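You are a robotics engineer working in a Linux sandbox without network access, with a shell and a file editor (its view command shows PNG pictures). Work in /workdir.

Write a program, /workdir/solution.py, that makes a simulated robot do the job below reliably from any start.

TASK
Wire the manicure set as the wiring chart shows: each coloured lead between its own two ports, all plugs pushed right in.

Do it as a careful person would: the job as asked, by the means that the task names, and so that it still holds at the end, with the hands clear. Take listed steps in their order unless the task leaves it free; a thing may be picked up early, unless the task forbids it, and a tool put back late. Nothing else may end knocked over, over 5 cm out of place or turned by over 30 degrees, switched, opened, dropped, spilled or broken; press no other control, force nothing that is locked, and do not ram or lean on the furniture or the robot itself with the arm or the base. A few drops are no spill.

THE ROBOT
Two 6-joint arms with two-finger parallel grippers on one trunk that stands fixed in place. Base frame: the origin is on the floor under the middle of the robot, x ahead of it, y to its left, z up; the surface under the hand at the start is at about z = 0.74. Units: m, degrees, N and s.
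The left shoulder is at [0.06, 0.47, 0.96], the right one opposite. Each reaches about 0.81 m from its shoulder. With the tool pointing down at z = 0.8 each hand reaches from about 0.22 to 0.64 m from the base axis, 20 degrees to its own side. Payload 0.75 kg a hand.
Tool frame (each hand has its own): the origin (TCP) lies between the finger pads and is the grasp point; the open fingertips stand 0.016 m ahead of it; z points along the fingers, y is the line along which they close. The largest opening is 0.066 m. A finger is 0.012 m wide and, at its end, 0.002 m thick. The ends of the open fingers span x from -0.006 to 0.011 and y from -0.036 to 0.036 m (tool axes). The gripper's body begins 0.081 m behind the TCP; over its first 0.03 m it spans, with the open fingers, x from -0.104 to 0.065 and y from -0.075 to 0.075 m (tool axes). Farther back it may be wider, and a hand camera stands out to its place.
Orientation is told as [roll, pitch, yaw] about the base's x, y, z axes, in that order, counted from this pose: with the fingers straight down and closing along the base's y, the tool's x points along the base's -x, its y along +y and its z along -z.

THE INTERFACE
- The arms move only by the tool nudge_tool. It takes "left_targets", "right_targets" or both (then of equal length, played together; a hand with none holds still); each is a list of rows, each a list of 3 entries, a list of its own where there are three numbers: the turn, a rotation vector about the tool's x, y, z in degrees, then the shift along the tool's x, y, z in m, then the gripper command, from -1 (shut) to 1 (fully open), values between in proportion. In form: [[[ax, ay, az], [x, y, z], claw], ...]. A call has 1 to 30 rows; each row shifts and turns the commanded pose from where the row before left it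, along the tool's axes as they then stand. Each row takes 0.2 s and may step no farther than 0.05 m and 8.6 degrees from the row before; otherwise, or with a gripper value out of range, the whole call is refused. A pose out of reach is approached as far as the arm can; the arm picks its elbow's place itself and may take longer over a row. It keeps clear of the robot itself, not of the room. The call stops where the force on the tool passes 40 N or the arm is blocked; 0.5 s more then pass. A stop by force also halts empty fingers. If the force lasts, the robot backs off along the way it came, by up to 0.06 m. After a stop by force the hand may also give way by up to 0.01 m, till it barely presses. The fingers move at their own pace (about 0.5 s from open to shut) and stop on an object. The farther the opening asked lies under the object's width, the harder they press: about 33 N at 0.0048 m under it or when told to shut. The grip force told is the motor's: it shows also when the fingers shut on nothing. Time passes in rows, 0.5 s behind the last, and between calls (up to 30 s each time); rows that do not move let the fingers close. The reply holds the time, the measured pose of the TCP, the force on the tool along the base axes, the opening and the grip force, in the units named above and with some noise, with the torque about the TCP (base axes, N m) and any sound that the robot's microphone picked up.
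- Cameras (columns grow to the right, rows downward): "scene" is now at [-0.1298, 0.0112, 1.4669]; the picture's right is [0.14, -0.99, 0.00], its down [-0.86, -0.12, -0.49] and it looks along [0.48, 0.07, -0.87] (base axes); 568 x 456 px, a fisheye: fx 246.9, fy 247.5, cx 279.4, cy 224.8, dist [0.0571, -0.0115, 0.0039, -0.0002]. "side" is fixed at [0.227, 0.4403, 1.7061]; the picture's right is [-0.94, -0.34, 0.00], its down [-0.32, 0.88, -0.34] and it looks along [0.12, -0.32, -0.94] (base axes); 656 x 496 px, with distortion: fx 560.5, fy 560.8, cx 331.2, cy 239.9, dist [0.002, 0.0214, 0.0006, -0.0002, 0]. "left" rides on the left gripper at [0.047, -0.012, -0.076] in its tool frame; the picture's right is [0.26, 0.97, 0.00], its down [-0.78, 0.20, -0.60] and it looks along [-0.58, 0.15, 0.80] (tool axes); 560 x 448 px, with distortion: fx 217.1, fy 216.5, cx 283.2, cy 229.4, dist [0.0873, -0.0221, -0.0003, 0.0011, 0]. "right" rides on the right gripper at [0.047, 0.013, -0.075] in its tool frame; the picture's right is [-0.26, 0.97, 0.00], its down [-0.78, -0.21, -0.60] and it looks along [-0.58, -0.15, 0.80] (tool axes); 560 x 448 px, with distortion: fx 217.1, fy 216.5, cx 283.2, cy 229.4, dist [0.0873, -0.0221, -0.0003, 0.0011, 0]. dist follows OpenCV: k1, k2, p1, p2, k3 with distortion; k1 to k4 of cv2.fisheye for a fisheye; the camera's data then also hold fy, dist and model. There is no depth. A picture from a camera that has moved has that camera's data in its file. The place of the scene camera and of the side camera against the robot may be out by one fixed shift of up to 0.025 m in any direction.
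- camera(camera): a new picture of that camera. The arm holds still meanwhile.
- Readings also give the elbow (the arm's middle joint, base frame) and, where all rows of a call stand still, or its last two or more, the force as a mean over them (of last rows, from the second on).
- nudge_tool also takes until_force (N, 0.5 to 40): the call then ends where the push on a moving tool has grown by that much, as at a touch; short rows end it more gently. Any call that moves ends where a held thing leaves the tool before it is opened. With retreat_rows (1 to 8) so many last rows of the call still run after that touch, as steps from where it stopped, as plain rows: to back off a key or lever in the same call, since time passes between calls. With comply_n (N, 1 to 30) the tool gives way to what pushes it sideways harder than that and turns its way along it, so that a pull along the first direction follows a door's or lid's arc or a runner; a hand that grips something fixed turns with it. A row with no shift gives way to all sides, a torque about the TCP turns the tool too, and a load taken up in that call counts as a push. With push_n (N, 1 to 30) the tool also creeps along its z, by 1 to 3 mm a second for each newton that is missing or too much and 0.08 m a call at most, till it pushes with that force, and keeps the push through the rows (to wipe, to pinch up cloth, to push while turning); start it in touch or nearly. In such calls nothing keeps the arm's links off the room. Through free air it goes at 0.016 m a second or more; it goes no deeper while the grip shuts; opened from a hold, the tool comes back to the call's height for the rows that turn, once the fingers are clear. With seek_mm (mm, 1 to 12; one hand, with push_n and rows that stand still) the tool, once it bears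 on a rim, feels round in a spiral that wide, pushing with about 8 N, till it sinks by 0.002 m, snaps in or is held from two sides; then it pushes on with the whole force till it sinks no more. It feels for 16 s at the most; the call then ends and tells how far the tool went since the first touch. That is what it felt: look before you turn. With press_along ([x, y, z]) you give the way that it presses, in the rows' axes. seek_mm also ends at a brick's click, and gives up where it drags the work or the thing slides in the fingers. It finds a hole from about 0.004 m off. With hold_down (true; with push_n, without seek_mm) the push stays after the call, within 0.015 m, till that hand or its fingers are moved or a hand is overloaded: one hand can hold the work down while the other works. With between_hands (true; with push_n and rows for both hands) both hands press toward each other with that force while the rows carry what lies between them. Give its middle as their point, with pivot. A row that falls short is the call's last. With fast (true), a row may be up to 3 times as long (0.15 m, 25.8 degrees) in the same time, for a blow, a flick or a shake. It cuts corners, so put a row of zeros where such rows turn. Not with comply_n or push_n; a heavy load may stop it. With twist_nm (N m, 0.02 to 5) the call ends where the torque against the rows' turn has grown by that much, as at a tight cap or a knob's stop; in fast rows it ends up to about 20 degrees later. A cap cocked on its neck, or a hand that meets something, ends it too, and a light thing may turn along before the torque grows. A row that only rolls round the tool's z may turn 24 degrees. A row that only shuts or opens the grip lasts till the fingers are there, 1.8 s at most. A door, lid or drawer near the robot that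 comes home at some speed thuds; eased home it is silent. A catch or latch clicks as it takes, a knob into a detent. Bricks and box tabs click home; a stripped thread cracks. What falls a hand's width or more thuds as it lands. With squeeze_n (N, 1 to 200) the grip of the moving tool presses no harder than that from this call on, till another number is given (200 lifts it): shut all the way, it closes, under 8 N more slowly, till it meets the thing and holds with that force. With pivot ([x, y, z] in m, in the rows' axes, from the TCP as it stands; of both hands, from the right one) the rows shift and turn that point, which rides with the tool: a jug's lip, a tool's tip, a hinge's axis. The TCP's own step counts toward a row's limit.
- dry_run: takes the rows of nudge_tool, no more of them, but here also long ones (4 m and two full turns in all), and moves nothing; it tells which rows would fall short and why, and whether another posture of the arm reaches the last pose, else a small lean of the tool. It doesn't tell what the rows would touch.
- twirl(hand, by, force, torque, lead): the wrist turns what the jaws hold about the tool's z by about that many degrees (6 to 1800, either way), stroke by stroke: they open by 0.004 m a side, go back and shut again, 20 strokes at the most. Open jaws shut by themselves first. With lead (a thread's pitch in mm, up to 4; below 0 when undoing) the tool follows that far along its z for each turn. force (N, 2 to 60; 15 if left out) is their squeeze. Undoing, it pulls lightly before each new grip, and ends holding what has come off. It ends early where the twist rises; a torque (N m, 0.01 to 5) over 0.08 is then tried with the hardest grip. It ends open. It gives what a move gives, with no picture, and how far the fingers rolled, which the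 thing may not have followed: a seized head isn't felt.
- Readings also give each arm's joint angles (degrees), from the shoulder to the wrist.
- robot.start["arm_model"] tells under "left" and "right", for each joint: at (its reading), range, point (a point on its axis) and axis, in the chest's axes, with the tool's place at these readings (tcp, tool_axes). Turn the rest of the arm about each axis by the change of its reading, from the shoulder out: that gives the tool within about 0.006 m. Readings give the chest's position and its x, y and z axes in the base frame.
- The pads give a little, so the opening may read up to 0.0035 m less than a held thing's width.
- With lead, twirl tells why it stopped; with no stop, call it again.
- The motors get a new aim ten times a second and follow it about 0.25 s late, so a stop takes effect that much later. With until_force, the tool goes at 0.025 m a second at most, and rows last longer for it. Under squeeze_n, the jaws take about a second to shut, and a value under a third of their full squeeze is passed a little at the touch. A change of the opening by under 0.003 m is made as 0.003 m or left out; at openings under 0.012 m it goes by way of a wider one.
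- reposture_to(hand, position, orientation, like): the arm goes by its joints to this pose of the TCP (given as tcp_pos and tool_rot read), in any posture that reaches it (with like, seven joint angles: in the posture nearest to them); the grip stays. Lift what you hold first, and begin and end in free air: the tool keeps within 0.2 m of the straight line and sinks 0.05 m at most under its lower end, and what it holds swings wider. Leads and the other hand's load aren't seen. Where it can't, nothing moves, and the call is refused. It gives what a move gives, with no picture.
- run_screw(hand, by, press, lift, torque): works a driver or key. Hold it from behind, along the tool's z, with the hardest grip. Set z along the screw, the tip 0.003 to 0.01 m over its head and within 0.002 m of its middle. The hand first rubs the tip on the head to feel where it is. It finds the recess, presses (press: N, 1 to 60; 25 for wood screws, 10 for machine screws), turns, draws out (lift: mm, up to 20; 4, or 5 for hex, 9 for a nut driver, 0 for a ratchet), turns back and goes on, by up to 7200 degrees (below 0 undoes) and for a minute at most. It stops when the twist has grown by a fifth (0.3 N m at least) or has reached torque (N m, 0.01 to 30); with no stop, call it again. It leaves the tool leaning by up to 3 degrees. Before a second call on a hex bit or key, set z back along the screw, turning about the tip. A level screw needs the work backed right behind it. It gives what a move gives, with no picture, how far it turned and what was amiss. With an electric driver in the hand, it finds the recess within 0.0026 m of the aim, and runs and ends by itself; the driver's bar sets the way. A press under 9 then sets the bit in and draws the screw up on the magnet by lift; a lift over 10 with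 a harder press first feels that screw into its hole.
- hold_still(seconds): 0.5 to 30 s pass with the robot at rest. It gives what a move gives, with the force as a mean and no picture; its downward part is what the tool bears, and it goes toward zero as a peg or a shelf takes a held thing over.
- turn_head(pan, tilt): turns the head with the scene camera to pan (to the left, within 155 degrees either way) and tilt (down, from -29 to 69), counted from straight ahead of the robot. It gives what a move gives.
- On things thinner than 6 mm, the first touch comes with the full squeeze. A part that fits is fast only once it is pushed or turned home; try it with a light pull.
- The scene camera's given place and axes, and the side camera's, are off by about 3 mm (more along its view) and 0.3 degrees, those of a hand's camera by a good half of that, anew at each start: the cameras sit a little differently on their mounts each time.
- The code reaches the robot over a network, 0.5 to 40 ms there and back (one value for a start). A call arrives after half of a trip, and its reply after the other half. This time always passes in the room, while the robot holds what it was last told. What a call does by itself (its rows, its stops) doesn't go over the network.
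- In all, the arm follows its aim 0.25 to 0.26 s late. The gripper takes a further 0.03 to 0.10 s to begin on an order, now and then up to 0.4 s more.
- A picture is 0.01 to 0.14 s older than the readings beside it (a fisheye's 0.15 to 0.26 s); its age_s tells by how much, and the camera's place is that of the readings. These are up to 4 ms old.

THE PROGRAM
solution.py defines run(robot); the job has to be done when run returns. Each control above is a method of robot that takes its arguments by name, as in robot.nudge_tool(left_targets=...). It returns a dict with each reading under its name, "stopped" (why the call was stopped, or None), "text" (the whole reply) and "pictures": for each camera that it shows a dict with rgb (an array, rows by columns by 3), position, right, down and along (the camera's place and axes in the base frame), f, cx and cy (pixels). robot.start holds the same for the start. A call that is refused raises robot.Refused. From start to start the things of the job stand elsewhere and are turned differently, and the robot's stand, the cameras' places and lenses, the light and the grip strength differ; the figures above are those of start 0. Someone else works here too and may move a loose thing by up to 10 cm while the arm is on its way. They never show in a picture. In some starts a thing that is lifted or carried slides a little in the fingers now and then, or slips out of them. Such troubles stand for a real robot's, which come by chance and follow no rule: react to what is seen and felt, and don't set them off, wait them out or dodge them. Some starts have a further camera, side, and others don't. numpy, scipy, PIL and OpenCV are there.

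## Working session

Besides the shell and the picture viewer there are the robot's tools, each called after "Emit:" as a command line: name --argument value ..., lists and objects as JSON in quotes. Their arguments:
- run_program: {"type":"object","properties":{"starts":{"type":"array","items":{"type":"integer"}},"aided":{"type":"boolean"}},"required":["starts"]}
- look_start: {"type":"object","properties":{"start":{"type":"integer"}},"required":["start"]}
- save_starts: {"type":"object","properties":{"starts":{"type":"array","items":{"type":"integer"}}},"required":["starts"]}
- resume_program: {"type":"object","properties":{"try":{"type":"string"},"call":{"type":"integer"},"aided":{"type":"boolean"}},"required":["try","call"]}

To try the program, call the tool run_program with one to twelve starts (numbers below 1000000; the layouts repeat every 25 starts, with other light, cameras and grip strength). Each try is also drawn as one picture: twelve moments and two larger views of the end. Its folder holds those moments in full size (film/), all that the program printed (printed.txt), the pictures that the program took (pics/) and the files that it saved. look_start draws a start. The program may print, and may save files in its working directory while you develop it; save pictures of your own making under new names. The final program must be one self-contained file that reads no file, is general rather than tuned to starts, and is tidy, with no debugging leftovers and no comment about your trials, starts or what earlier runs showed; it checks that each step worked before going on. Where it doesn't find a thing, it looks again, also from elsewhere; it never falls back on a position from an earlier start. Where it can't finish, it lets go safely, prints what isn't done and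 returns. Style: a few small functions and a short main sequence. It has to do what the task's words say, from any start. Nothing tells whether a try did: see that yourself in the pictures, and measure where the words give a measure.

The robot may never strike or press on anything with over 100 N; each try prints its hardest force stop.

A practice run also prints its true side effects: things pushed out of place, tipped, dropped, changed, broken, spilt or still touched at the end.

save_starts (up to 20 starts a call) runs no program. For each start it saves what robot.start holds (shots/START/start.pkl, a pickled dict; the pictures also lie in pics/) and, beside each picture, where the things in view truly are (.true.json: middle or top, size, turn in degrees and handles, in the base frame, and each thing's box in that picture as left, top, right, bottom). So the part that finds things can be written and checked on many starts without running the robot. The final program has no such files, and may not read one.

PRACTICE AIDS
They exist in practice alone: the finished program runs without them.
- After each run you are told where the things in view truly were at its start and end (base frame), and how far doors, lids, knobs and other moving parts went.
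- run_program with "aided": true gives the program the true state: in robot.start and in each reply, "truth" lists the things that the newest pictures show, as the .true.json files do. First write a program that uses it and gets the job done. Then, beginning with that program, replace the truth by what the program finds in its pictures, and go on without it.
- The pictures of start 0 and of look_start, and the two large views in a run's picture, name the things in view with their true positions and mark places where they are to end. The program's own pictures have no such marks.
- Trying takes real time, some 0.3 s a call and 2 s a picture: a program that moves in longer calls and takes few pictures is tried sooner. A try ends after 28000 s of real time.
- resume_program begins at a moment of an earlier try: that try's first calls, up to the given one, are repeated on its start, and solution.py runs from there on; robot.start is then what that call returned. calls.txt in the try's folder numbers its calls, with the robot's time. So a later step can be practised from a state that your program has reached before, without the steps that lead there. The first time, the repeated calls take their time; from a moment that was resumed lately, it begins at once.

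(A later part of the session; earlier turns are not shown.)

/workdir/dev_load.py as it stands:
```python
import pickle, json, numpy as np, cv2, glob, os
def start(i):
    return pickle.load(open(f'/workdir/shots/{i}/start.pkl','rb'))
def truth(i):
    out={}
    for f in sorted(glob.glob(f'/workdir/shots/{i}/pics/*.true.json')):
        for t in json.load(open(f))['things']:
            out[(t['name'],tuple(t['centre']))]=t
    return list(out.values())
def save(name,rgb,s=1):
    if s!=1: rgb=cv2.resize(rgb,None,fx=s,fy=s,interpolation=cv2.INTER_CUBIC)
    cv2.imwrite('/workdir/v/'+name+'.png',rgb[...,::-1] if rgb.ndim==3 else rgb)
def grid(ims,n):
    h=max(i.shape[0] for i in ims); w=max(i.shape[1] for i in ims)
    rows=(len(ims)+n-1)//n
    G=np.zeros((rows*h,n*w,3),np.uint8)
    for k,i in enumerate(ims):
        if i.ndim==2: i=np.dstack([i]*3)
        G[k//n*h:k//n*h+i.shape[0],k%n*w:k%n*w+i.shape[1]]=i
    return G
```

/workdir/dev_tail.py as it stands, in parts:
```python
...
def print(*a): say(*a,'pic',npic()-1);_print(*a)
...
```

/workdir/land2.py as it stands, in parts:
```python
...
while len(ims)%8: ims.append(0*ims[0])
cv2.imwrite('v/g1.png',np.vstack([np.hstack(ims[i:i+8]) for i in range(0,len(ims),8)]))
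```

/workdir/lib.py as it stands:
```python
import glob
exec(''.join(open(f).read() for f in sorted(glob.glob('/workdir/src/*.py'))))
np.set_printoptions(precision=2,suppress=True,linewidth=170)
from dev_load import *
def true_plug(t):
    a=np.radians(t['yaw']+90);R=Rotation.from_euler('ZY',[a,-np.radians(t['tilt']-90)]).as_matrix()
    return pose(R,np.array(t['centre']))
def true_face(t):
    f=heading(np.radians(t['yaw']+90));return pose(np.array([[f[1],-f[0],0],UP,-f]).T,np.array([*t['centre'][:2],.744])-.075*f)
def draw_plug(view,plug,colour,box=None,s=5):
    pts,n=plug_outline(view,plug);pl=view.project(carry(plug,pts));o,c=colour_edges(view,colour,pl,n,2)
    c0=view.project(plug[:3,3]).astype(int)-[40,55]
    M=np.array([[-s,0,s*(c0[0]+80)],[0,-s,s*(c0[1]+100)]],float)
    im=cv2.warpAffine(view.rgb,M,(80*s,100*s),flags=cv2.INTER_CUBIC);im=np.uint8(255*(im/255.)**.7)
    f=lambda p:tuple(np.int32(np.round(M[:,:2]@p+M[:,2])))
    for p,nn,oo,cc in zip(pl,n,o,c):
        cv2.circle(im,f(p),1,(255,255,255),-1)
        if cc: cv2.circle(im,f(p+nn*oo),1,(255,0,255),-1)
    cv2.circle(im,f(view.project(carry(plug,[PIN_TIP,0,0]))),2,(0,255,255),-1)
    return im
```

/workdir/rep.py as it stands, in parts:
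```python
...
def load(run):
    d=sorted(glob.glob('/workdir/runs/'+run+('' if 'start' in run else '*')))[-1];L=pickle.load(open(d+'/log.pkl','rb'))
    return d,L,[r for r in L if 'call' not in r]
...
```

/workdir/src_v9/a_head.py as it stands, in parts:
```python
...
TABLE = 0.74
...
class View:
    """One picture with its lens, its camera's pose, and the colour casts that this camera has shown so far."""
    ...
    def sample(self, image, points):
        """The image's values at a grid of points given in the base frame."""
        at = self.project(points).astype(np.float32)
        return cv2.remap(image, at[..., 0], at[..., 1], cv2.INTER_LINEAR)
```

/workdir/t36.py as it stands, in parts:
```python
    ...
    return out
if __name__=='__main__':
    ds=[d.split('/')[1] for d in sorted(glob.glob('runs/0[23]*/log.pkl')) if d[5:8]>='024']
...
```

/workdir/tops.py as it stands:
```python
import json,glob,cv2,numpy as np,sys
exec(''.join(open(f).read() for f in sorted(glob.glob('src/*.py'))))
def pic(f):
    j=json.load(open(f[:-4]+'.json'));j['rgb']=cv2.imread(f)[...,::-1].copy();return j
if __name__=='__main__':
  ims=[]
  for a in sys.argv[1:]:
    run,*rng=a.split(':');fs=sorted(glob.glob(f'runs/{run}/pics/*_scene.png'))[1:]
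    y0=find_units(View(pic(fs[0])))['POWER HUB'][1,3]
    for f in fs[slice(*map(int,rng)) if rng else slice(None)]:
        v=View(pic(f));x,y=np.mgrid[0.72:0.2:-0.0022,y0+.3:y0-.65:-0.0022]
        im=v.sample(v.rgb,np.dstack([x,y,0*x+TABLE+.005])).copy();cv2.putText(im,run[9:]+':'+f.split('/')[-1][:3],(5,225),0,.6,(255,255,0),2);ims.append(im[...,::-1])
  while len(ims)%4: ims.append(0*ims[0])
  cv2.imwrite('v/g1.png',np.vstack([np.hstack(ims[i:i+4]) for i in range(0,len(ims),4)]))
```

Emit:
run_program --starts '[134,135,136,137,138,139,140,141,142,143,144,145]' --aided false

```text
start 134: the program ran to its end; ended at 558 s after 481 calls; force stops 13, the hardest at 40 N; side effects: none; picture: runs/039_start134/film.png
truly, at the start (base frame, m): yellow lead middle [0.263, 0.284, 0.733]; yellow plug middle [0.385, 0.457, 0.747], turned -87.0 degrees; yellow plug middle [0.4, 0.122, 0.747], turned -88.0 degrees; blue lead middle [0.324, 0.305, 0.743]; blue plug middle [0.436, 0.325, 0.747], turned -118.0 degrees; blue plug middle [0.371, 0.201, 0.747], turned -118.0 degrees; green lead middle [0.363, -0.04, 0.743]; green plug middle [0.441, 0.042, 0.747], turned -72.0 degrees; green plug middle [0.474, -0.062, 0.747], turned -72.0 degrees; red lead middle [0.308, -0.273, 0.743]; red plug middle [0.367, -0.176, 0.747], turned -60.0 degrees; red plug middle [0.421, -0.272, 0.747], turned -60.0 degrees; dust extractor middle [0.605, 0.275, 0.784], turned -90.0 degrees; power hub middle [0.586, 0.073, 0.783], turned -89.0 degrees; drill control middle [0.605, -0.135, 0.79], turned -90.0 degrees
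truly, at the end (base frame, m): yellow lead middle [0.38, 0.255, 0.754]; yellow plug middle [0.508, 0.085, 0.78], turned -97.0 degrees; blue lead middle [0.425, 0.195, 0.76]; blue plug middle [0.516, 0.239, 0.78], turned -90.0 degrees; blue plug middle [0.514, 0.145, 0.78], turned -96.0 degrees; green lead middle [0.419, -0.225, 0.76]; green plug middle [0.517, -0.174, 0.78], turned -90.0 degrees; green plug middle [0.515, -0.273, 0.78], turned -88.0 degrees; red lead middle [0.414, -0.034, 0.76]; red plug middle [0.502, 0.025, 0.78], turned -93.0 degrees; red plug middle [0.517, -0.094, 0.78], turned -90.0 degrees; nail lamp middle [0.598, 0.489, 0.816], turned -85.0 degrees; dust extractor middle [0.606, 0.275, 0.784], turned -90.0 degrees; handpiece dock middle [0.604, -0.27, 0.848], turned -88.0 degrees
All plugs are in.

start 135: the program ran to its end; ended at 574 s after 502 calls; force stops 16, the hardest at 40 N; side effects: none; picture: runs/039_start135/film.png
truly, at the start (base frame, m): yellow lead middle [0.305, 0.277, 0.742]; yellow plug middle [0.391, 0.474, 0.747], turned -75.0 degrees; yellow plug middle [0.479, 0.146, 0.747], turned -80.0 degrees; blue lead middle [0.316, 0.291, 0.743]; blue plug middle [0.389, 0.379, 0.747], turned -77.0 degrees; blue plug middle [0.42, 0.243, 0.747], turned -77.0 degrees; green lead middle [0.341, 0.151, 0.744]; green plug middle [0.441, 0.204, 0.747], turned -92.0 degrees; green plug middle [0.44, 0.093, 0.747], turned -91.0 degrees; red lead middle [0.289, -0.154, 0.743]; red plug middle [0.373, -0.077, 0.747], turned -76.0 degrees; red plug middle [0.399, -0.184, 0.747], turned -76.0 degrees; dust extractor middle [0.602, 0.331, 0.784], turned -88.0 degrees; drill control middle [0.59, -0.076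, 0.79], turned -83.0 degrees; power hub middle [0.598, 0.123, 0.783], turned -89.0 degrees; nail lamp middle [0.578, 0.539, 0.816], turned -85.0 degrees
truly, at the end (base frame, m): yellow lead middle [0.392, 0.282, 0.752]; yellow plug middle [0.511, 0.478, 0.779], turned -80.0 degrees; yellow plug middle [0.51, 0.12, 0.78], turned -89.0 degrees; blue lead middle [0.421, 0.234, 0.764]; blue plug middle [0.515, 0.292, 0.78], turned -87.0 degrees; blue plug middle [0.509, 0.18, 0.78], turned -88.0 degrees; green lead middle [0.419, -0.171, 0.759]; green plug middle [0.517, -0.113, 0.78], turned -91.0 degrees; green plug middle [0.513, -0.237, 0.78], turned -85.0 degrees; red lead middle [0.417, 0.009, 0.76]; red plug middle [0.511, 0.06, 0.78], turned -89.0 degrees; red plug middle [0.516, -0.034, 0.78], turned -88.0 degrees; nail lamp middle [0.592, 0.542, 0.816], turned -81.0 degrees; dust extractor middle [0.602, 0.331, 0.784], turned -87.0 degrees
All plugs are in.

start 136: the program ran to its end; ended at 673 s after 541 calls; force stops 8, the hardest at 40 N; side effects: none; picture: runs/039_start136/film.png
truly, at the start (base frame, m): yellow lead middle [0.241, 0.175, 0.72]; yellow plug middle [0.369, 0.337, 0.747], turned -91.0 degrees; yellow plug middle [0.359, 0.005, 0.747], turned -92.0 degrees; blue lead middle [0.297, 0.128, 0.743]; blue plug middle [0.368, 0.218, 0.747], turned -76.0 degrees; blue plug middle [0.401, 0.082, 0.747], turned -76.0 degrees; green lead middle [0.35, -0.062, 0.743]; green plug middle [0.449, 0.002, 0.747], turned -91.0 degrees; green plug middle [0.448, -0.108, 0.747], turned -91.0 degrees; red lead middle [0.333, -0.255, 0.743]; red plug middle [0.437, -0.21, 0.747], turned -96.0 degrees; red plug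 middle [0.426, -0.319, 0.747], turned -96.0 degrees; dust extractor middle [0.571, 0.231, 0.784], turned -85.0 degrees; drill control middle [0.596, -0.178, 0.79], turned -89.0 degrees; power hub middle [0.595, 0.02, 0.783], turned -87.0 degrees; handpiece dock middle [0.581, -0.335, 0.848], turned -97.0 degrees
truly, at the end (base frame, m): yellow lead middle [0.391, 0.195, 0.754]; yellow plug middle [0.517, 0.385, 0.78], turned -90.0 degrees; yellow plug middle [0.511, 0.014, 0.78], turned -87.0 degrees; blue lead middle [0.419, 0.121, 0.762]; blue plug middle [0.511, 0.185, 0.78], turned -81.0 degrees; blue plug middle [0.507, 0.073, 0.78], turned -86.0 degrees; green lead middle [0.412, -0.274, 0.76]; green plug middle [0.517, -0.219, 0.78], turned -91.0 degrees; red lead middle [0.434, -0.068, 0.774]; red plug middle [0.517, -0.139, 0.78], turned -90.0 degrees; red plug middle [0.515, -0.046, 0.78], turned -87.0 degrees; nail lamp middle [0.606, 0.435, 0.816], turned -90.0 degrees; handpiece dock middle [0.589, -0.337, 0.848], turned -97.0 degrees
Trouble: there is no red plug under the hand
Trouble: there is no red plug under the hand
Trouble: there is no red plug under the hand
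Trouble: there is no red plug under the hand
Trouble: the fingers did not close on the red plug
All plugs are in.

start 137: the program ran to its end; ended at 532 s after 456 calls; force stops 11, the hardest at 40 N; side effects: none; picture: runs/039_start137/film.png
truly, at the start (base frame, m): yellow lead middle [0.374, 0.391, 0.742]; yellow plug middle [0.489, 0.567, 0.747], turned -86.0 degrees; yellow plug middle [0.511, 0.227, 0.747], turned -87.0 degrees; blue lead middle [0.351, 0.336, 0.746]; blue plug middle [0.416, 0.431, 0.747], turned -70.0 degrees; blue plug middle [0.456, 0.304, 0.747], turned -69.0 degrees; green lead middle [0.351, 0.035, 0.744]; green plug middle [0.423, 0.124, 0.747], turned -68.0 degrees; green plug middle [0.463, 0.021, 0.747], turned -68.0 degrees; red lead middle [0.404, 0.043, 0.743]; red plug middle [0.512, 0.077, 0.747], turned -102.0 degrees; red plug middle [0.489, -0.031, 0.747], turned -102.0 degrees; drill control middle [0.651, -0.043, 0.79], turned -90.0 degrees; handpiece dock middle [0.641, -0.201, 0.848], turned -98.0 degrees; power hub middle [0.655, 0.165, 0.783], turned -90.0 degrees
truly, at the end (base frame, m): yellow lead middle [0.435, 0.338, 0.754]; yellow plug middle [0.56, 0.517, 0.78], turned -86.0 degrees; yellow plug middle [0.567, 0.165, 0.78], turned -90.0 degrees; blue lead middle [0.477, 0.28, 0.761]; blue plug middle [0.566, 0.34, 0.779], turned -90.0 degrees; blue plug middle [0.567, 0.225, 0.78], turned -90.0 degrees; green lead middle [0.467, -0.131, 0.76]; green plug middle [0.565, -0.081, 0.78], turned -90.0 degrees; green plug middle [0.563, -0.194, 0.78], turned -98.0 degrees; red lead middle [0.47, 0.053, 0.759]; red plug middle [0.567, 0.105, 0.78], turned -90.0 degrees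; red plug middle [0.566, -0.002, 0.78], turned -86.0 degrees; nail lamp middle [0.644, 0.575, 0.816], turned -84.0 degrees; dust extractor middle [0.656, 0.375, 0.784], turned -90.0 degrees
All plugs are in.

start 138: the program ran to its end; ended at 2969 s after 1379 calls; force stops 16, the hardest at 40 N; side effects: none; picture: runs/039_start138/film.png
truly, at the start (base frame, m): yellow lead middle [0.286, 0.385, 0.726]; yellow plug middle [0.453, 0.511, 0.747], turned -105.0 degrees; yellow plug middle [0.361, 0.188, 0.747], turned -104.0 degrees; blue lead middle [0.365, 0.341, 0.743]; blue plug middle [0.421, 0.44, 0.747], turned -67.0 degrees; blue plug middle [0.475, 0.311, 0.747], turned -67.0 degrees; green lead middle [0.369, 0.039, 0.743]; green plug middle [0.436, 0.128, 0.747], turned -64.0 degrees; green plug middle [0.484, 0.03, 0.747], turned -67.0 degrees; red lead middle [0.388, -0.082, 0.743]; red plug middle [0.502, -0.084, 0.747], turned -121.0 degrees; red plug middle [0.445, -0.178, 0.747], turned -121.0 degrees; dust extractor middle [0.653, 0.383, 0.784], turned -89.0 degrees; drill control middle [0.655, -0.035, 0.79], turned -90.0 degrees; power hub middle [0.644, 0.167, 0.783], turned -95.0 degrees; handpiece dock middle [0.617, -0.175, 0.848], turned -90.0 degrees
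truly, at the end (base frame, m): yellow lead middle [0.439, 0.347, 0.754]; yellow plug middle [0.561, 0.543, 0.78], turned -77.0 degrees; yellow plug middle [0.567, 0.165, 0.78], turned -91.0 degrees; blue lead middle [0.476, 0.283, 0.762]; blue plug middle [0.565, 0.346, 0.78], turned -89.0 degrees; blue plug middle [0.567, 0.224, 0.78], turned -89.0 degrees; green lead middle [0.469, -0.13, 0.761]; green plug middle [0.566, -0.075, 0.78], turned -89.0 degrees; green plug middle [0.566, -0.18, 0.78], turned -88.0 degrees; red lead middle [0.469, 0.054, 0.758]; red plug middle [0.566, 0.105, 0.779], turned -93.0 degrees; red plug middle [0.566, 0.004, 0.779], turned -85.0 degrees; nail lamp middle [0.637, 0.612, 0.816], turned -77.0 degrees; dust extractor middle [0.654, 0.383, 0.784], turned -88.0 degrees
Trouble: the red plug could not be fetched
Trouble: the red plug could not be fetched
Trouble: the red plug could not be fetched
Trouble: the red plug could not be fetched
Trouble: the red plug could not be fetched
Trouble: the red plug could not be fetched
Trouble: the red plug could not be fetched
Trouble: the red plug could not be fetched
Trouble: the red plug could not be fetched
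Trouble: the red plug could not be fetched
Trouble: the red plug could not be fetched
Trouble: the red plug could not be fetched
Trouble: the red plug could not be fetched
Trouble: the red plug could not be fetched
Trouble: the red plug could not be fetched
Trouble: the red plug could not be fetched
Trouble: the red plug could not be fetched
Trouble: the red plug could not be fetched
Trouble: the red plug could not be fetched
Trouble: the red plug could not be fetched
Trouble: the red plug could not be fetched
Trouble: the red plug could not be fetched
Trouble: the red plug could not be fetched
Trouble: the red plug could not be fetched
Trouble: the red plug could not be fetched
Trouble: the red plug could not be fetched
Trouble: the red plug could not be fetched
Trouble: the red plug could not be fetched
Trouble: the red plug could not be fetched
All plugs are in.

start 139: the program ran to its end; ended at 566 s after 499 calls; force stops 11, the hardest at 44 N; side effects: none; picture: runs/039_start139/film.png
truly, at the start (base frame, m): yellow lead middle [0.314, 0.357, 0.742]; yellow plug middle [0.443, 0.526, 0.747], turned -90.0 degrees; yellow plug middle [0.442, 0.186, 0.747], turned -90.0 degrees; blue lead middle [0.252, 0.275, 0.743]; blue plug middle [0.341, 0.346, 0.747], turned -90.0 degrees; blue plug middle [0.343, 0.206, 0.747], turned -88.0 degrees; green lead middle [0.297, 0.038, 0.743]; green plug middle [0.385, 0.109, 0.747], turned -80.0 degrees; green plug middle [0.404, 0.001, 0.747], turned -80.0 degrees; red lead middle [0.312, -0.178, 0.743]; red plug middle [0.409, -0.12, 0.747], turned -88.0 degrees; red plug middle [0.412, -0.23, 0.747], turned -88.0 degrees; drill control middle [0.576, -0.085, 0.79], turned -91.0 degrees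; dust extractor middle [0.605, 0.325, 0.784], turned -90.0 degrees; power hub middle [0.573, 0.122, 0.783], turned -86.0 degrees; handpiece dock middle [0.586, -0.221, 0.848], turned -92.0 degrees
truly, at the end (base frame, m): yellow lead middle [0.374, 0.3, 0.752]; yellow plug middle [0.5, 0.487, 0.78], turned -95.0 degrees; yellow plug middle [0.491, 0.114, 0.78], turned -85.0 degrees; blue lead middle [0.412, 0.234, 0.762]; blue plug middle [0.517, 0.29, 0.78], turned -90.0 degrees; blue plug middle [0.486, 0.174, 0.78], turned -84.0 degrees; green lead middle [0.419, -0.177, 0.76]; green plug middle [0.515, -0.13, 0.78], turned -93.0 degrees; green plug middle [0.516, -0.226, 0.78], turned -89.0 degrees; red lead middle [0.41, -0.005, 0.76]; red plug middle [0.496, 0.055, 0.78], turned -87.0 degrees; red plug middle [0.516, -0.051, 0.78], turned -90.0 degrees; nail lamp middle [0.592, 0.533, 0.816], turned -92.0 degrees; dust extractor middle [0.606, 0.325, 0.784], turned -90.0 degrees
All plugs are in.

start 140: the program ran to its end; ended at 606 s after 511 calls; force stops 9, the hardest at 40 N; side effects: none; picture: runs/039_start140/film.png
truly, at the start (base frame, m): yellow lead middle [0.291, 0.254, 0.742]; yellow plug middle [0.354, 0.458, 0.747], turned -70.0 degrees; yellow plug middle [0.47, 0.138, 0.747], turned -70.0 degrees; blue lead middle [0.332, 0.263, 0.743]; blue plug middle [0.429, 0.323, 0.747], turned -96.0 degrees; blue plug middle [0.414, 0.183, 0.747], turned -96.0 degrees; green lead middle [0.32, -0.024, 0.744]; green plug middle [0.429, 0.001, 0.747], turned -107.0 degrees; green plug middle [0.401, -0.104, 0.747], turned -105.0 degrees; red lead middle [0.305, -0.125, 0.743]; red plug middle [0.391, -0.051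, 0.747], turned -83.0 degrees; red plug middle [0.414, -0.161, 0.747], turned -79.0 degrees; dust extractor middle [0.573, 0.276, 0.784], turned -94.0 degrees; power hub middle [0.591, 0.065, 0.783], turned -92.0 degrees; nail lamp middle [0.595, 0.485, 0.816], turned -91.0 degrees; drill control middle [0.605, -0.135, 0.79], turned -90.0 degrees
truly, at the end (base frame, m): yellow lead middle [0.385, 0.252, 0.753]; yellow plug middle [0.516, 0.435, 0.78], turned -90.0 degrees; yellow plug middle [0.504, 0.067, 0.78], turned -92.0 degrees; blue lead middle [0.42, 0.184, 0.761]; blue plug middle [0.515, 0.239, 0.78], turned -89.0 degrees; blue plug middle [0.506, 0.127, 0.78], turned -92.0 degrees; green lead middle [0.415, -0.221, 0.76]; green plug middle [0.517, -0.175, 0.78], turned -90.0 degrees; green plug middle [0.507, -0.278, 0.78], turned -96.0 degrees; red lead middle [0.413, -0.045, 0.759]; red plug middle [0.502, 0.008, 0.78], turned -95.0 degrees; red plug middle [0.517, -0.095, 0.78], turned -89.0 degrees; nail lamp middle [0.605, 0.486, 0.816], turned -89.0 degrees; handpiece dock middle [0.595, -0.287, 0.848], turned -96.0 degrees; dust extractor middle [0.602, 0.278, 0.784], turned -87.0 degrees
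Trouble: an end of the red lead is not on the table
All plugs are in.

start 141: the program ran to its end; ended at 542 s after 474 calls; force stops 10, the hardest at 40 N; side effects: none; picture: runs/039_start141/film.png
truly, at the start (base frame, m): yellow lead middle [0.326, 0.316, 0.742]; yellow plug middle [0.444, 0.493, 0.747], turned -84.0 degrees; yellow plug middle [0.467, 0.154, 0.747], turned -86.0 degrees; blue lead middle [0.327, 0.362, 0.745]; blue plug middle [0.442, 0.392, 0.747], turned -110.0 degrees; blue plug middle [0.381, 0.266, 0.747], turned -110.0 degrees; green lead middle [0.311, 0.021, 0.743]; green plug middle [0.412, 0.072, 0.747], turned -92.0 degrees; green plug middle [0.408, -0.037, 0.747], turned -92.0 degrees; red lead middle [0.363, -0.121, 0.743]; red plug middle [0.467, -0.076, 0.747], turned -96.0 degrees; red plug middle [0.456, -0.186, 0.747], turned -96.0 degrees; drill control middle [0.599, -0.083, 0.791], turned -95.0 degrees; power hub middle [0.605, 0.115, 0.783], turned -90.0 degrees; handpiece dock middle [0.592, -0.239, 0.848], turned -97.0 degrees; dust extractor middle [0.584, 0.33, 0.784], turned -87.0 degrees
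truly, at the end (base frame, m): yellow lead middle [0.39, 0.294, 0.753]; yellow plug middle [0.511, 0.491, 0.78], turned -82.0 degrees; yellow plug middle [0.517, 0.115, 0.78], turned -90.0 degrees; blue lead middle [0.425, 0.227, 0.764]; blue plug middle [0.513, 0.29, 0.781], turned -85.0 degrees; blue plug middle [0.517, 0.174, 0.78], turned -90.0 degrees; green lead middle [0.412, -0.165, 0.76]; green plug middle [0.508, -0.116, 0.78], turned -95.0 degrees; green plug middle [0.507, -0.228, 0.78], turned -97.0 degrees; red lead middle [0.419, 0.013, 0.759]; red plug middle [0.517, 0.055, 0.78], turned -90.0 degrees; red plug middle [0.515, -0.037, 0.78], turned -95.0 degrees; nail lamp middle [0.591, 0.555, 0.816], turned -80.0 degrees; dust extractor middle [0.599, 0.333, 0.784], turned -85.0 degrees
All plugs are in.

start 142: the program ran to its end; ended at 561 s after 481 calls; force stops 8, the hardest at 40 N; side effects: none; picture: runs/039_start142/film.png
truly, at the start (base frame, m): yellow lead middle [0.308, 0.329, 0.739]; yellow plug middle [0.478, 0.458, 0.747], turned -106.0 degrees; yellow plug middle [0.386, 0.131, 0.747], turned -106.0 degrees; blue lead middle [0.325, 0.239, 0.743]; blue plug middle [0.405, 0.32, 0.747], turned -82.0 degrees; blue plug middle [0.424, 0.182, 0.747], turned -82.0 degrees; green lead middle [0.4, -0.059, 0.743]; green plug middle [0.445, 0.045, 0.747], turned -53.0 degrees; green plug middle [0.512, -0.042, 0.747], turned -53.0 degrees; red lead middle [0.306, -0.125, 0.742]; red plug middle [0.41, -0.08, 0.747], turned -95.0 degrees; red plug middle [0.399, -0.189, 0.747], turned -95.0 degrees; drill control middle [0.655, -0.085, 0.79], turned -90.0 degrees; power hub middle [0.648, 0.124, 0.783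], turned -86.0 degrees; handpiece dock middle [0.63, -0.237, 0.848], turned -96.0 degrees; dust extractor middle [0.655, 0.325, 0.784], turned -90.0 degrees
truly, at the end (base frame, m): yellow lead middle [0.43, 0.307, 0.753]; yellow plug middle [0.54, 0.494, 0.78], turned -95.0 degrees; yellow plug middle [0.566, 0.126, 0.78], turned -92.0 degrees; blue lead middle [0.477, 0.236, 0.761]; blue plug middle [0.567, 0.185, 0.78], turned -90.0 degrees; green lead middle [0.463, -0.172, 0.76]; green plug middle [0.567, -0.125, 0.78], turned -90.0 degrees; green plug middle [0.552, -0.232, 0.78], turned -95.0 degrees; red lead middle [0.47, 0.01, 0.76]; red plug middle [0.567, 0.066, 0.78], turned -92.0 degrees; red plug middle [0.566, -0.046, 0.78], turned -86.0 degrees; nail lamp middle [0.632, 0.539, 0.816], turned -93.0 degrees
All plugs are in.

start 143: the program ran to its end; ended at 518 s after 451 calls; force stops 7, the hardest at 48 N; side effects: none; picture: runs/039_start143/film.png
truly, at the start (base frame, m): yellow lead middle [0.279, 0.212, 0.743]; yellow plug middle [0.417, 0.375, 0.747], turned -93.0 degrees; yellow plug middle [0.4, 0.036, 0.747], turned -93.0 degrees; blue lead middle [0.301, 0.132, 0.743]; blue plug middle [0.344, 0.238, 0.747], turned -60.0 degrees; blue plug middle [0.414, 0.117, 0.747], turned -59.0 degrees; green lead middle [0.28, -0.006, 0.743]; green plug middle [0.348, 0.088, 0.747], turned -60.0 degrees; green plug middle [0.39, -0.009, 0.747], turned -66.0 degrees; red lead middle [0.325, -0.178, 0.743]; red plug middle [0.437, -0.194, 0.747], turned -127.0 degrees; red plug middle [0.37, -0.281, 0.747], turned -127.0 degrees; drill control middle [0.555, -0.185, 0.79], turned -90.0 degrees; power hub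 middle [0.529, 0.019, 0.783], turned -90.0 degrees; dust extractor middle [0.552, 0.219, 0.784], turned -93.0 degrees; handpiece dock middle [0.537, -0.356, 0.848], turned -103.0 degrees
truly, at the end (base frame, m): yellow lead middle [0.329, 0.201, 0.753]; yellow plug middle [0.463, 0.39, 0.78], turned -85.0 degrees; yellow plug middle [0.442, 0.018, 0.78], turned -90.0 degrees; blue lead middle [0.365, 0.126, 0.759]; blue plug middle [0.462, 0.186, 0.78], turned -91.0 degrees; blue plug middle [0.442, 0.078, 0.78], turned -90.0 degrees; green lead middle [0.365, -0.264, 0.759]; green plug middle [0.467, -0.225, 0.78], turned -90.0 degrees; green plug middle [0.454, -0.336, 0.78], turned -103.0 degrees; red lead middle [0.358, -0.097, 0.76]; red plug middle [0.442, -0.042, 0.78], turned -90.0 degrees; red plug middle [0.467, -0.145, 0.78], turned -90.0 degrees; nail lamp middle [0.548, 0.448, 0.816], turned -85.0 degrees; handpiece dock middle [0.541, -0.356, 0.848], turned -103.0 degrees; dust extractor middle [0.553, 0.218, 0.784], turned -92.0 degrees; drill control middle [0.556, -0.185, 0.791], turned -90.0 degrees
All plugs are in.

start 144: the program ran to its end; ended at 517 s after 454 calls; force stops 4, the hardest at 40 N; side effects: none; picture: runs/039_start144/film.png
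truly, at the start (base frame, m): yellow lead middle [0.241, 0.102, 0.72]; yellow plug middle [0.375, 0.258, 0.747], turned -94.0 degrees; yellow plug middle [0.351, -0.078, 0.747], turned -97.0 degrees; blue lead middle [0.316, 0.182, 0.743]; blue plug middle [0.425, 0.218, 0.747], turned -110.0 degrees; blue plug middle [0.378, 0.086, 0.747], turned -110.0 degrees; green lead middle [0.32, -0.115, 0.743]; green plug middle [0.389, -0.026, 0.747], turned -68.0 degrees; green plug middle [0.433, -0.127, 0.747], turned -67.0 degrees; red lead middle [0.285, -0.242, 0.743]; red plug middle [0.389, -0.196, 0.747], turned -95.0 degrees; red plug middle [0.379, -0.305, 0.747], turned -95.0 degrees; drill control middle [0.591, -0.189, 0.79], turned -93.0 degrees; power hub middle [0.593, 0.023, 0.783], turned -89.0 degrees; dust extractor middle [0.585, 0.234, 0.784], turned -87.0 degrees; handpiece dock middle [0.561, -0.337, 0.848], turned -93.0 degrees
truly, at the end (base frame, m): yellow lead middle [0.385, 0.198, 0.753]; yellow plug middle [0.511, 0.392, 0.78], turned -85.0 degrees; yellow plug middle [0.506, 0.02, 0.78], turned -87.0 degrees; blue lead middle [0.42, 0.136, 0.761]; blue plug middle [0.513, 0.198, 0.78], turned -86.0 degrees; blue plug middle [0.504, 0.08, 0.78], turned -88.0 degrees; green lead middle [0.397, -0.265, 0.76]; green plug middle [0.509, -0.223, 0.78], turned -95.0 degrees; green plug middle [0.476, -0.331, 0.78], turned -94.0 degrees; red lead middle [0.415, -0.091, 0.76]; red plug middle [0.508, -0.04, 0.78], turned -87.0 degrees; red plug middle [0.515, -0.143, 0.78], turned -94.0 degrees; nail lamp middle [0.595, 0.45, 0.816], turned -84.0 degrees; handpiece dock middle [0.565, -0.337, 0.848], turned -93.0 degrees; dust extractor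 middle [0.6, 0.239, 0.784], turned -86.0 degrees
All plugs are in.

start 145: the program ran to its end; ended at 580 s after 505 calls; force stops 7, the hardest at 40 N; side effects: none; picture: runs/039_start145/film.png
truly, at the start (base frame, m): yellow lead middle [0.249, 0.244, 0.726]; yellow plug middle [0.39, 0.396, 0.747], turned -95.0 degrees; yellow plug middle [0.36, 0.064, 0.747], turned -96.0 degrees; blue lead middle [0.336, 0.235, 0.743]; blue plug middle [0.445, 0.269, 0.747], turned -111.0 degrees; blue plug middle [0.396, 0.138, 0.747], turned -111.0 degrees; green lead middle [0.338, -0.041, 0.743]; green plug middle [0.438, 0.012, 0.747], turned -91.0 degrees; green plug middle [0.436, -0.098, 0.747], turned -91.0 degrees; red lead middle [0.27, -0.17, 0.743]; red plug middle [0.38, -0.145, 0.747], turned -107.0 degrees; red plug middle [0.349, -0.251, 0.747], turned -107.0 degrees; dust extractor middle [0.58, 0.284, 0.784], turned -85.0 degrees; power hub middle [0.583, 0.068, 0.783], turned -83.0 degrees; drill control middle [0.587, -0.142, 0.79], turned -86.0 degrees
truly, at the end (base frame, m): yellow lead middle [0.39, 0.245, 0.754]; yellow plug middle [0.509, 0.065, 0.78], turned -85.0 degrees; blue lead middle [0.418, 0.175, 0.764]; blue plug middle [0.512, 0.242, 0.78], turned -82.0 degrees; blue plug middle [0.504, 0.124, 0.78], turned -83.0 degrees; green lead middle [0.418, -0.231, 0.76]; green plug middle [0.516, -0.18, 0.78], turned -92.0 degrees; green plug middle [0.512, -0.299, 0.78], turned -102.0 degrees; red lead middle [0.419, -0.052, 0.759]; red plug middle [0.514, 0.005, 0.78], turned -87.0 degrees; red plug middle [0.517, -0.101, 0.78], turned -89.0 degrees; nail lamp middle [0.606, 0.485, 0.816], turned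 -90.0 degrees; dust extractor middle [0.596, 0.288, 0.784], turned -83.0 degrees; handpiece dock middle [0.6, -0.316, 0.848], turned -100.0 degrees
All plugs are in.
```

```bash
cd /workdir && cp solution.py solution_v10.py && cp -r src src_v10 && cat > pl.py <<'E'
import sys,glob
run=sys.argv[1];a,b=map(float,sys.argv[2:4])
cams=[l.split() for l in open(f'runs/{run}/calls.txt') if 'camera' in l]
fs=sorted((f for f in glob.glob(f'runs/{run}/pics/*.png') if not f.split('/')[-1].startswith('000')),key=lambda f:int(f.split('/')[-1].split('_')[0]))
print(len(cams),len(fs))
print(' '.join(f"{f.split('/')[-1].split('_')[0]}{f.split('_')[-1][0]}"+(f"(c{c[0]},{float(c[1]):.0f}s)" if 'scene' in f else '') for c,f in zip(cams,fs) if a<float(c[1])<b))
E
python pl.py 039_start138 330 800; python pl.py 039_start138 2650 3000;python pl.py 039_start136 200 640; python pl.py 039_start140 200 500
```

```text
450 450
326r 331r 335r 337r 339r 341r 343r 345r 351r 358r 362r 365s(c330,368s) 368r 372r 375r 378r 382r 385r 388s(c351,431s) 391r 394r 398r 401r 404r 408r 411s(c372,495s) 413l 416r 419r 422r 427r 430r 433r 437r 440r 443r 446s(c405,580s) 448l 452r 456r 459r 462r 466r 469r 472s(c429,659s) 474l 478r 481r 485r 488r 491r 495r 498s(c453,740s) 500l 503l 506l 509r 512l 517r 520r
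450 450
1196r 1199r 1202r 1205r 1208s(c1153,2695s) 1210l 1213l 1216l 1219r 1222l 1226r 1229r 1232r 1235r 1245r 1252l 1254l 1257l 1262l 1266l 1268l 1270l 1272l 1274l 1276l 1281l 1289l 1293l 1297l 1301l 1306l 1310l 1313l 1315l 1317l 1319l 1324l 1332l 1336l 1339l 1341l 1343l 1345l 1350l 1359l 1363l 1366s(c1310,2887s) 1368r 1370r 1373r 1381r 1385r 1387r 1389r 1391r 1393r 1395r 1401r 1410r 1414r 1417s(c1361,2939s) 1419l 1421l 1423l 1425l 1427l 1430r 1432r 1434r
172 172
217l 219l 221l 223l 228l 235l 239l 242s(c215,219s) 244r 247r 254r 266s(c237,255s) 268s(c239,259s) 270r 272r 275r 282r 286r 288r 290r 292r 294r 296r 302r 309r 313r 316s(c285,302s) 318r 320r 323r 329r 333r 335r 337r 339r 341r 343r 348r 355r 359r 362s(c329,346s) 365r 368r 370r 373r 376s(c342,377s) 379r 383r 385r 388r 391s(c356,409s) 393r 396r 399r 402r 406r 409r 412s(c376,437s) 414r 416r 419r 421r 424r 427s(c390,471s) 429r 431r 434r 437r 440r 451s(c413,513s) 453l 456l 459r 462r 466r 468r 471r 479r 483r 485r 487r 489r 491r 493r 499r 507r 511r 514s(c474,588s) 516r 518r 521r 526r 530r 532r 535r 537r 539r 541r 546r 554r 557r 561r
158 158
213l 215l 217l 219l 221l 223l 228l 234l 238l 242l 246s(c217,225s) 248r 251r 258r 270s(c239,264s) 272s(c241,267s) 274r 276r 279r 286r 290r 292r 294r 296r 298r 300r 306r 312r 316r 319s(c286,310s) 321r 323r 326r 332r 336r 338r 340r 342r 344r 346r 351r 360r 364r 367s(c332,357s) 369r 372r 377r 389s(c353,396s) 391l 394r 397r 401r 404s(c367,422s) 406r 409r 412r 415r 419r 422r 427r 439s(c400,477s) 441s(c402,481s) 443l 445l 448l 453l
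```

View /workdir/runs/039_start138/film.png

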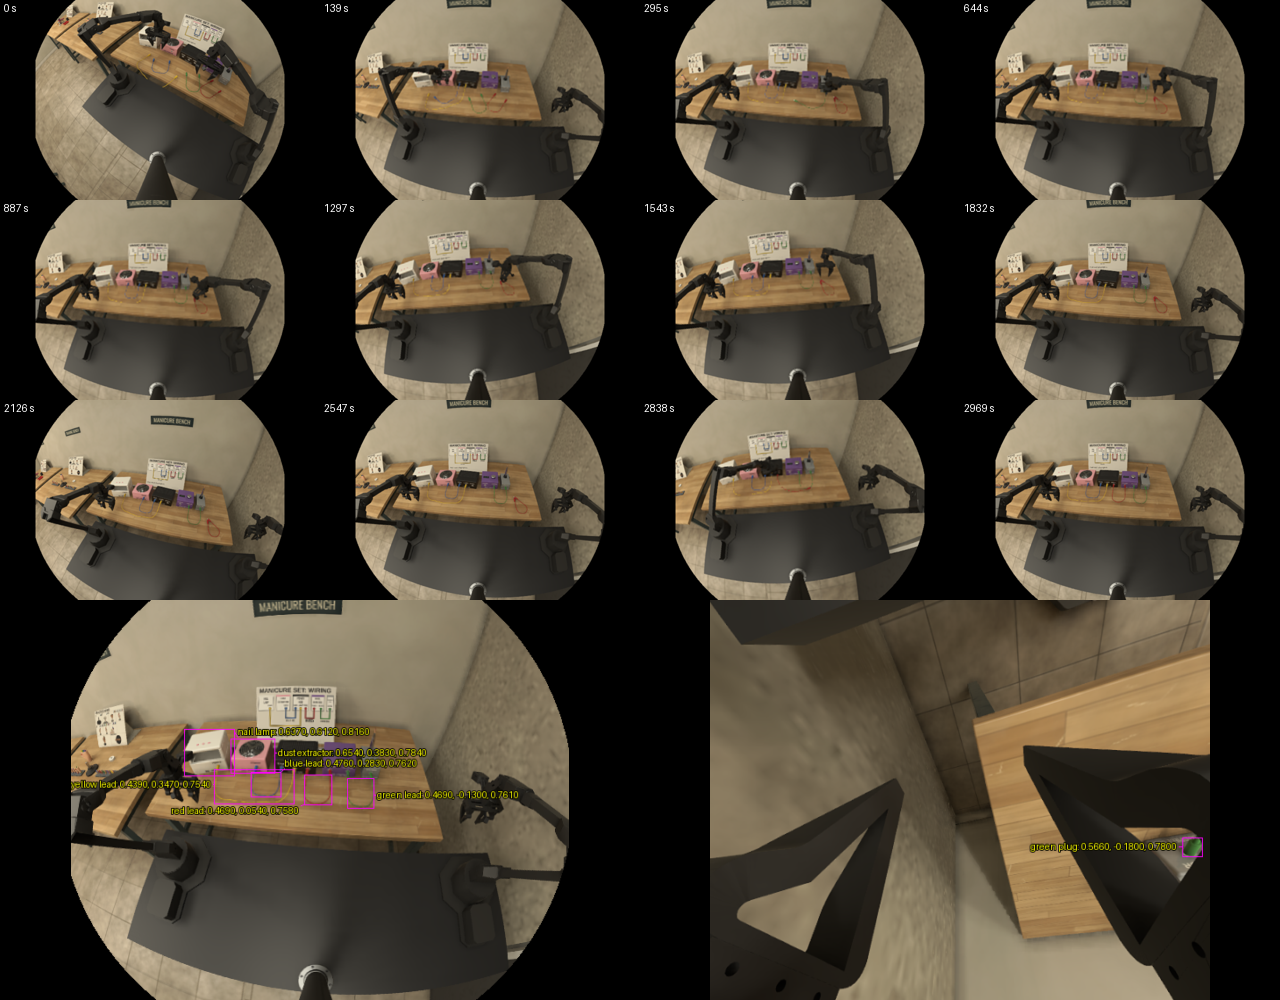

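```bash
cd /workdir && cat > crop.py <<'E'
import sys,glob,cv2,numpy as np
ims=[]
for a in sys.argv[1:]:
    run,ks=a.split(':')
    for k in ks.split(','):
        for f in glob.glob(f'runs/{run}/pics/{int(k):03d}_*.png'):
            im=cv2.imread(f)
            im=cv2.resize(im[110:290,300:480],(300,300),interpolation=cv2.INTER_CUBIC) if 'scene' in f else im[0:300,140:440].copy()
            cv2.putText(im,run[9:]+':'+k,(3,14),0,.5,(0,255,255),1);ims.append(im)
while len(ims)%6: ims.append(0*ims[0])
cv2.imwrite('v/m.png',np.vstack([np.hstack(ims[i:i+6]) for i in range(0,len(ims),6)]))
E
python crop.py 039_start138:365,368,372,375,378,382 039_start136:362,365,368,370,373,379,383,385,388,429,431,434,437,440,451,466,468,471
```

```text
(no output)
```

View /workdir/v/m.png

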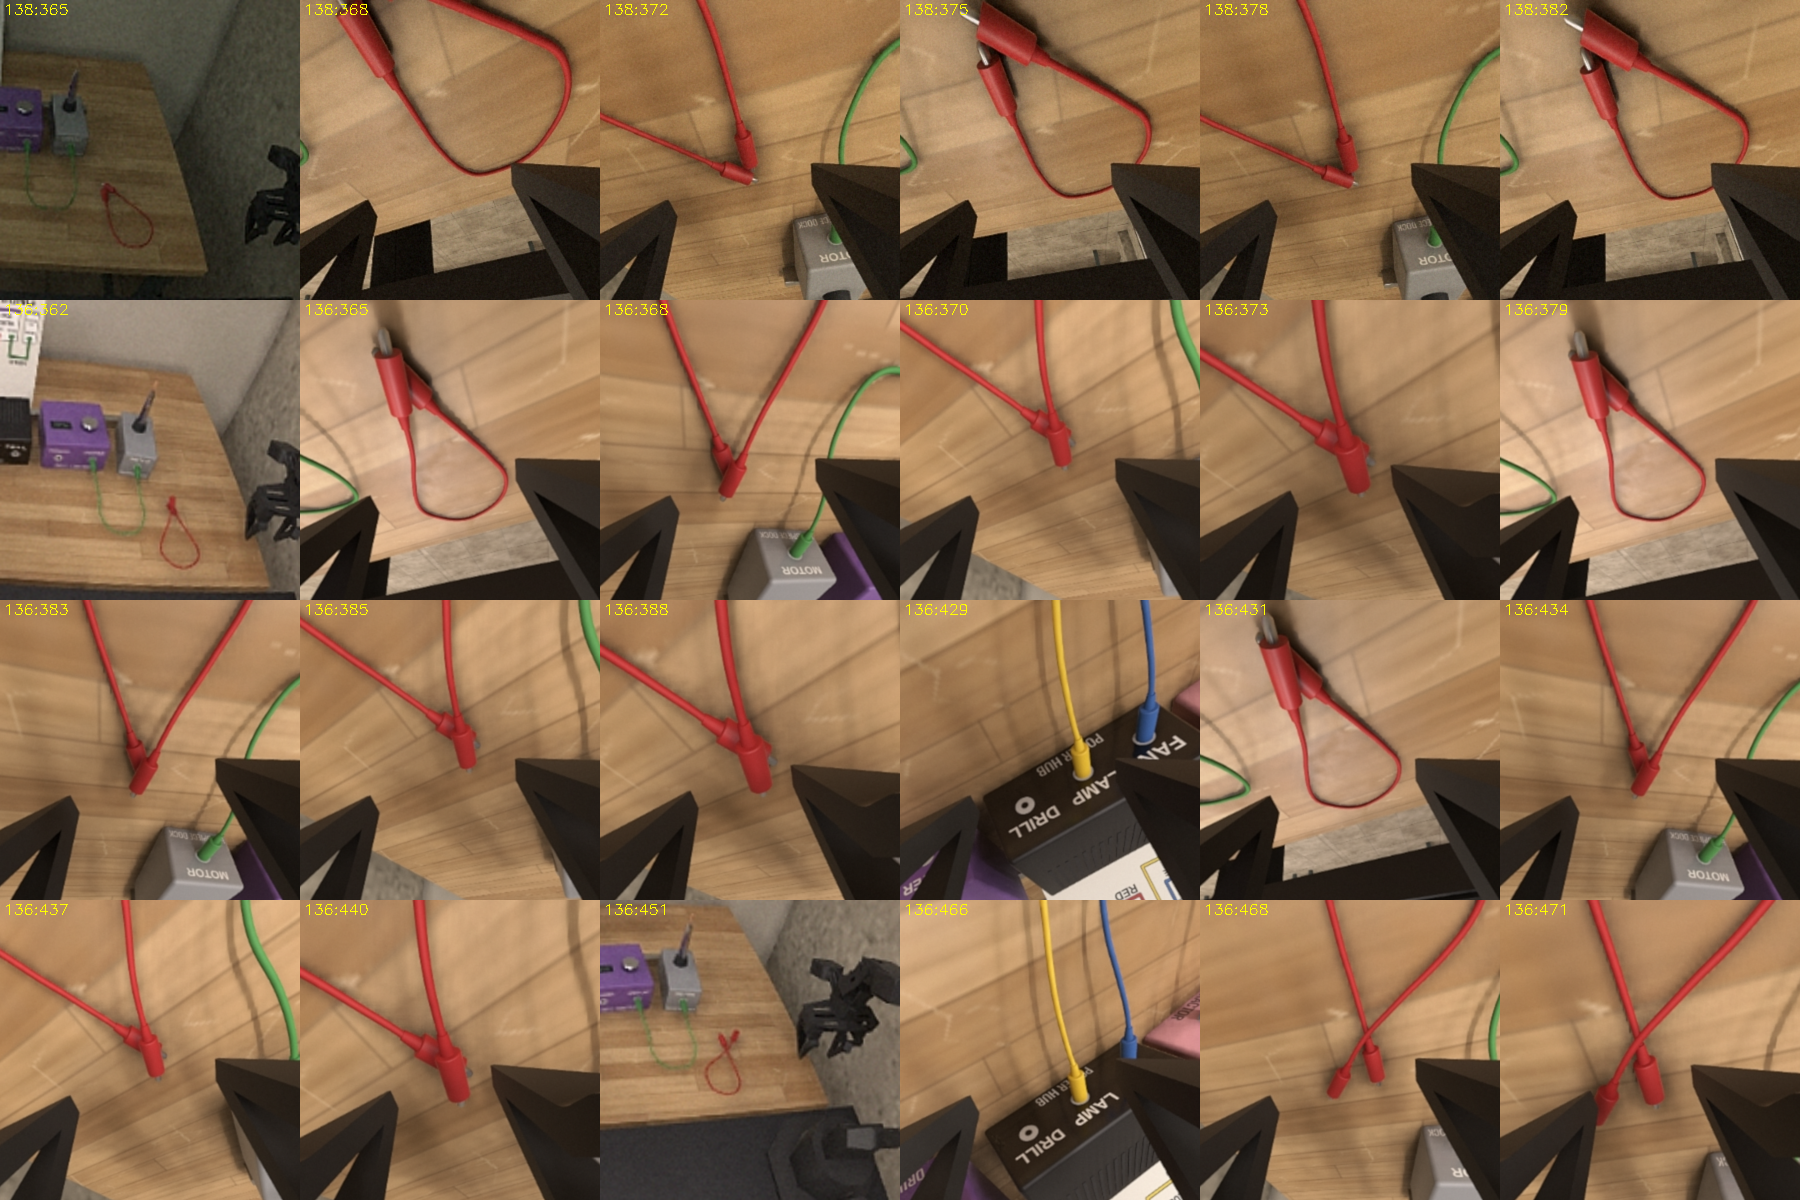

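```bash
cd /workdir && cat land2.py; cat > land3.py <<'E'
import sys,glob,cv2,json,numpy as np
from lib import *
def landings(run):
    fs=sorted((f for f in glob.glob(f'{run}/pics/*.png') if not f.split('/')[-1].startswith('000')),key=lambda f:int(f.split('/')[-1].split('_')[0]))
    n=lambda f:int(f.split('/')[-1].split('_')[0])
    out=[]
    for i in range(4,len(fs)):
        if 'scene' in fs[i] and 'right' in fs[i-1] and n(fs[i])-n(fs[i-1])>=11 and 'right' in fs[i-2]: 
            j=i-1
            while 'scene' not in fs[j]: j-=1
            out.append((fs[j],fs[i]))
    return out
def top(f,y0,y1):
    p=json.load(open(f[:-4]+'.json'));p['rgb']=cv2.imread(f);V=View(p)
    x,y=np.mgrid[.6:.22:-.002,y0:y1:-.002];im=V.sample(p['rgb'],np.dstack([x,y,0*x+TABLE]));return np.uint8(np.clip(im*130./im.mean(),0,255))
if __name__=='__main__':
    ims=[]
    for run in sorted(sum((glob.glob('runs/'+g) for g in sys.argv[2:]),[])):
        L=landings(run);k=int(sys.argv[1])
        if len(L)<=k: continue
        im=np.hstack([top(L[k][0],.15,-.35),top(L[k][1],-.15,-.6)] if k==0 else [top(L[k][0],-.15,-.6),top(L[k][1],.25,-.25)]);cv2.putText(im,run[14:],(3,14),0,.5,(0,255,255),1);ims.append(im)
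    while len(ims)%4: ims.append(0*ims[0])
    cv2.imwrite('v/g1.png',np.vstack([np.hstack(ims[i:i+4]) for i in range(0,len(ims),4)]))
E
python land3.py 0 '034_*' '039_*'
```

```text
from tops import *
ims=[];num=lambda f:int(f.split('/')[-1].split('_')[0])
for d in sorted(sum((glob.glob('runs/'+a) for a in sys.argv[1:]),[])):
    fs=sorted(glob.glob(d+'/pics/*.png'),key=num);S=[i for i,f in enumerate(fs) if 'scene' in f][1:]
    y0=find_units(View(pic(fs[S[0]])))['POWER HUB'][1,3]
    for i in S[5:]:
        if i+1 in S: continue
        v=View(pic(fs[i]));x,y=np.mgrid[0.62:0.22:-0.0033,y0+.1:y0-.62:-0.0033]
        im=v.sample(v.rgb,np.dstack([x,y,0*x+TABLE+.005])).copy();cv2.putText(im,d[14:]+':%d'%num(fs[i]),(3,116),0,.45,(255,255,0),1);ims.append(im[:121,:216,::-1])
while len(ims)%8: ims.append(0*ims[0])
cv2.imwrite('v/g1.png',np.vstack([np.hstack(ims[i:i+8]) for i in range(0,len(ims),8)]))
```

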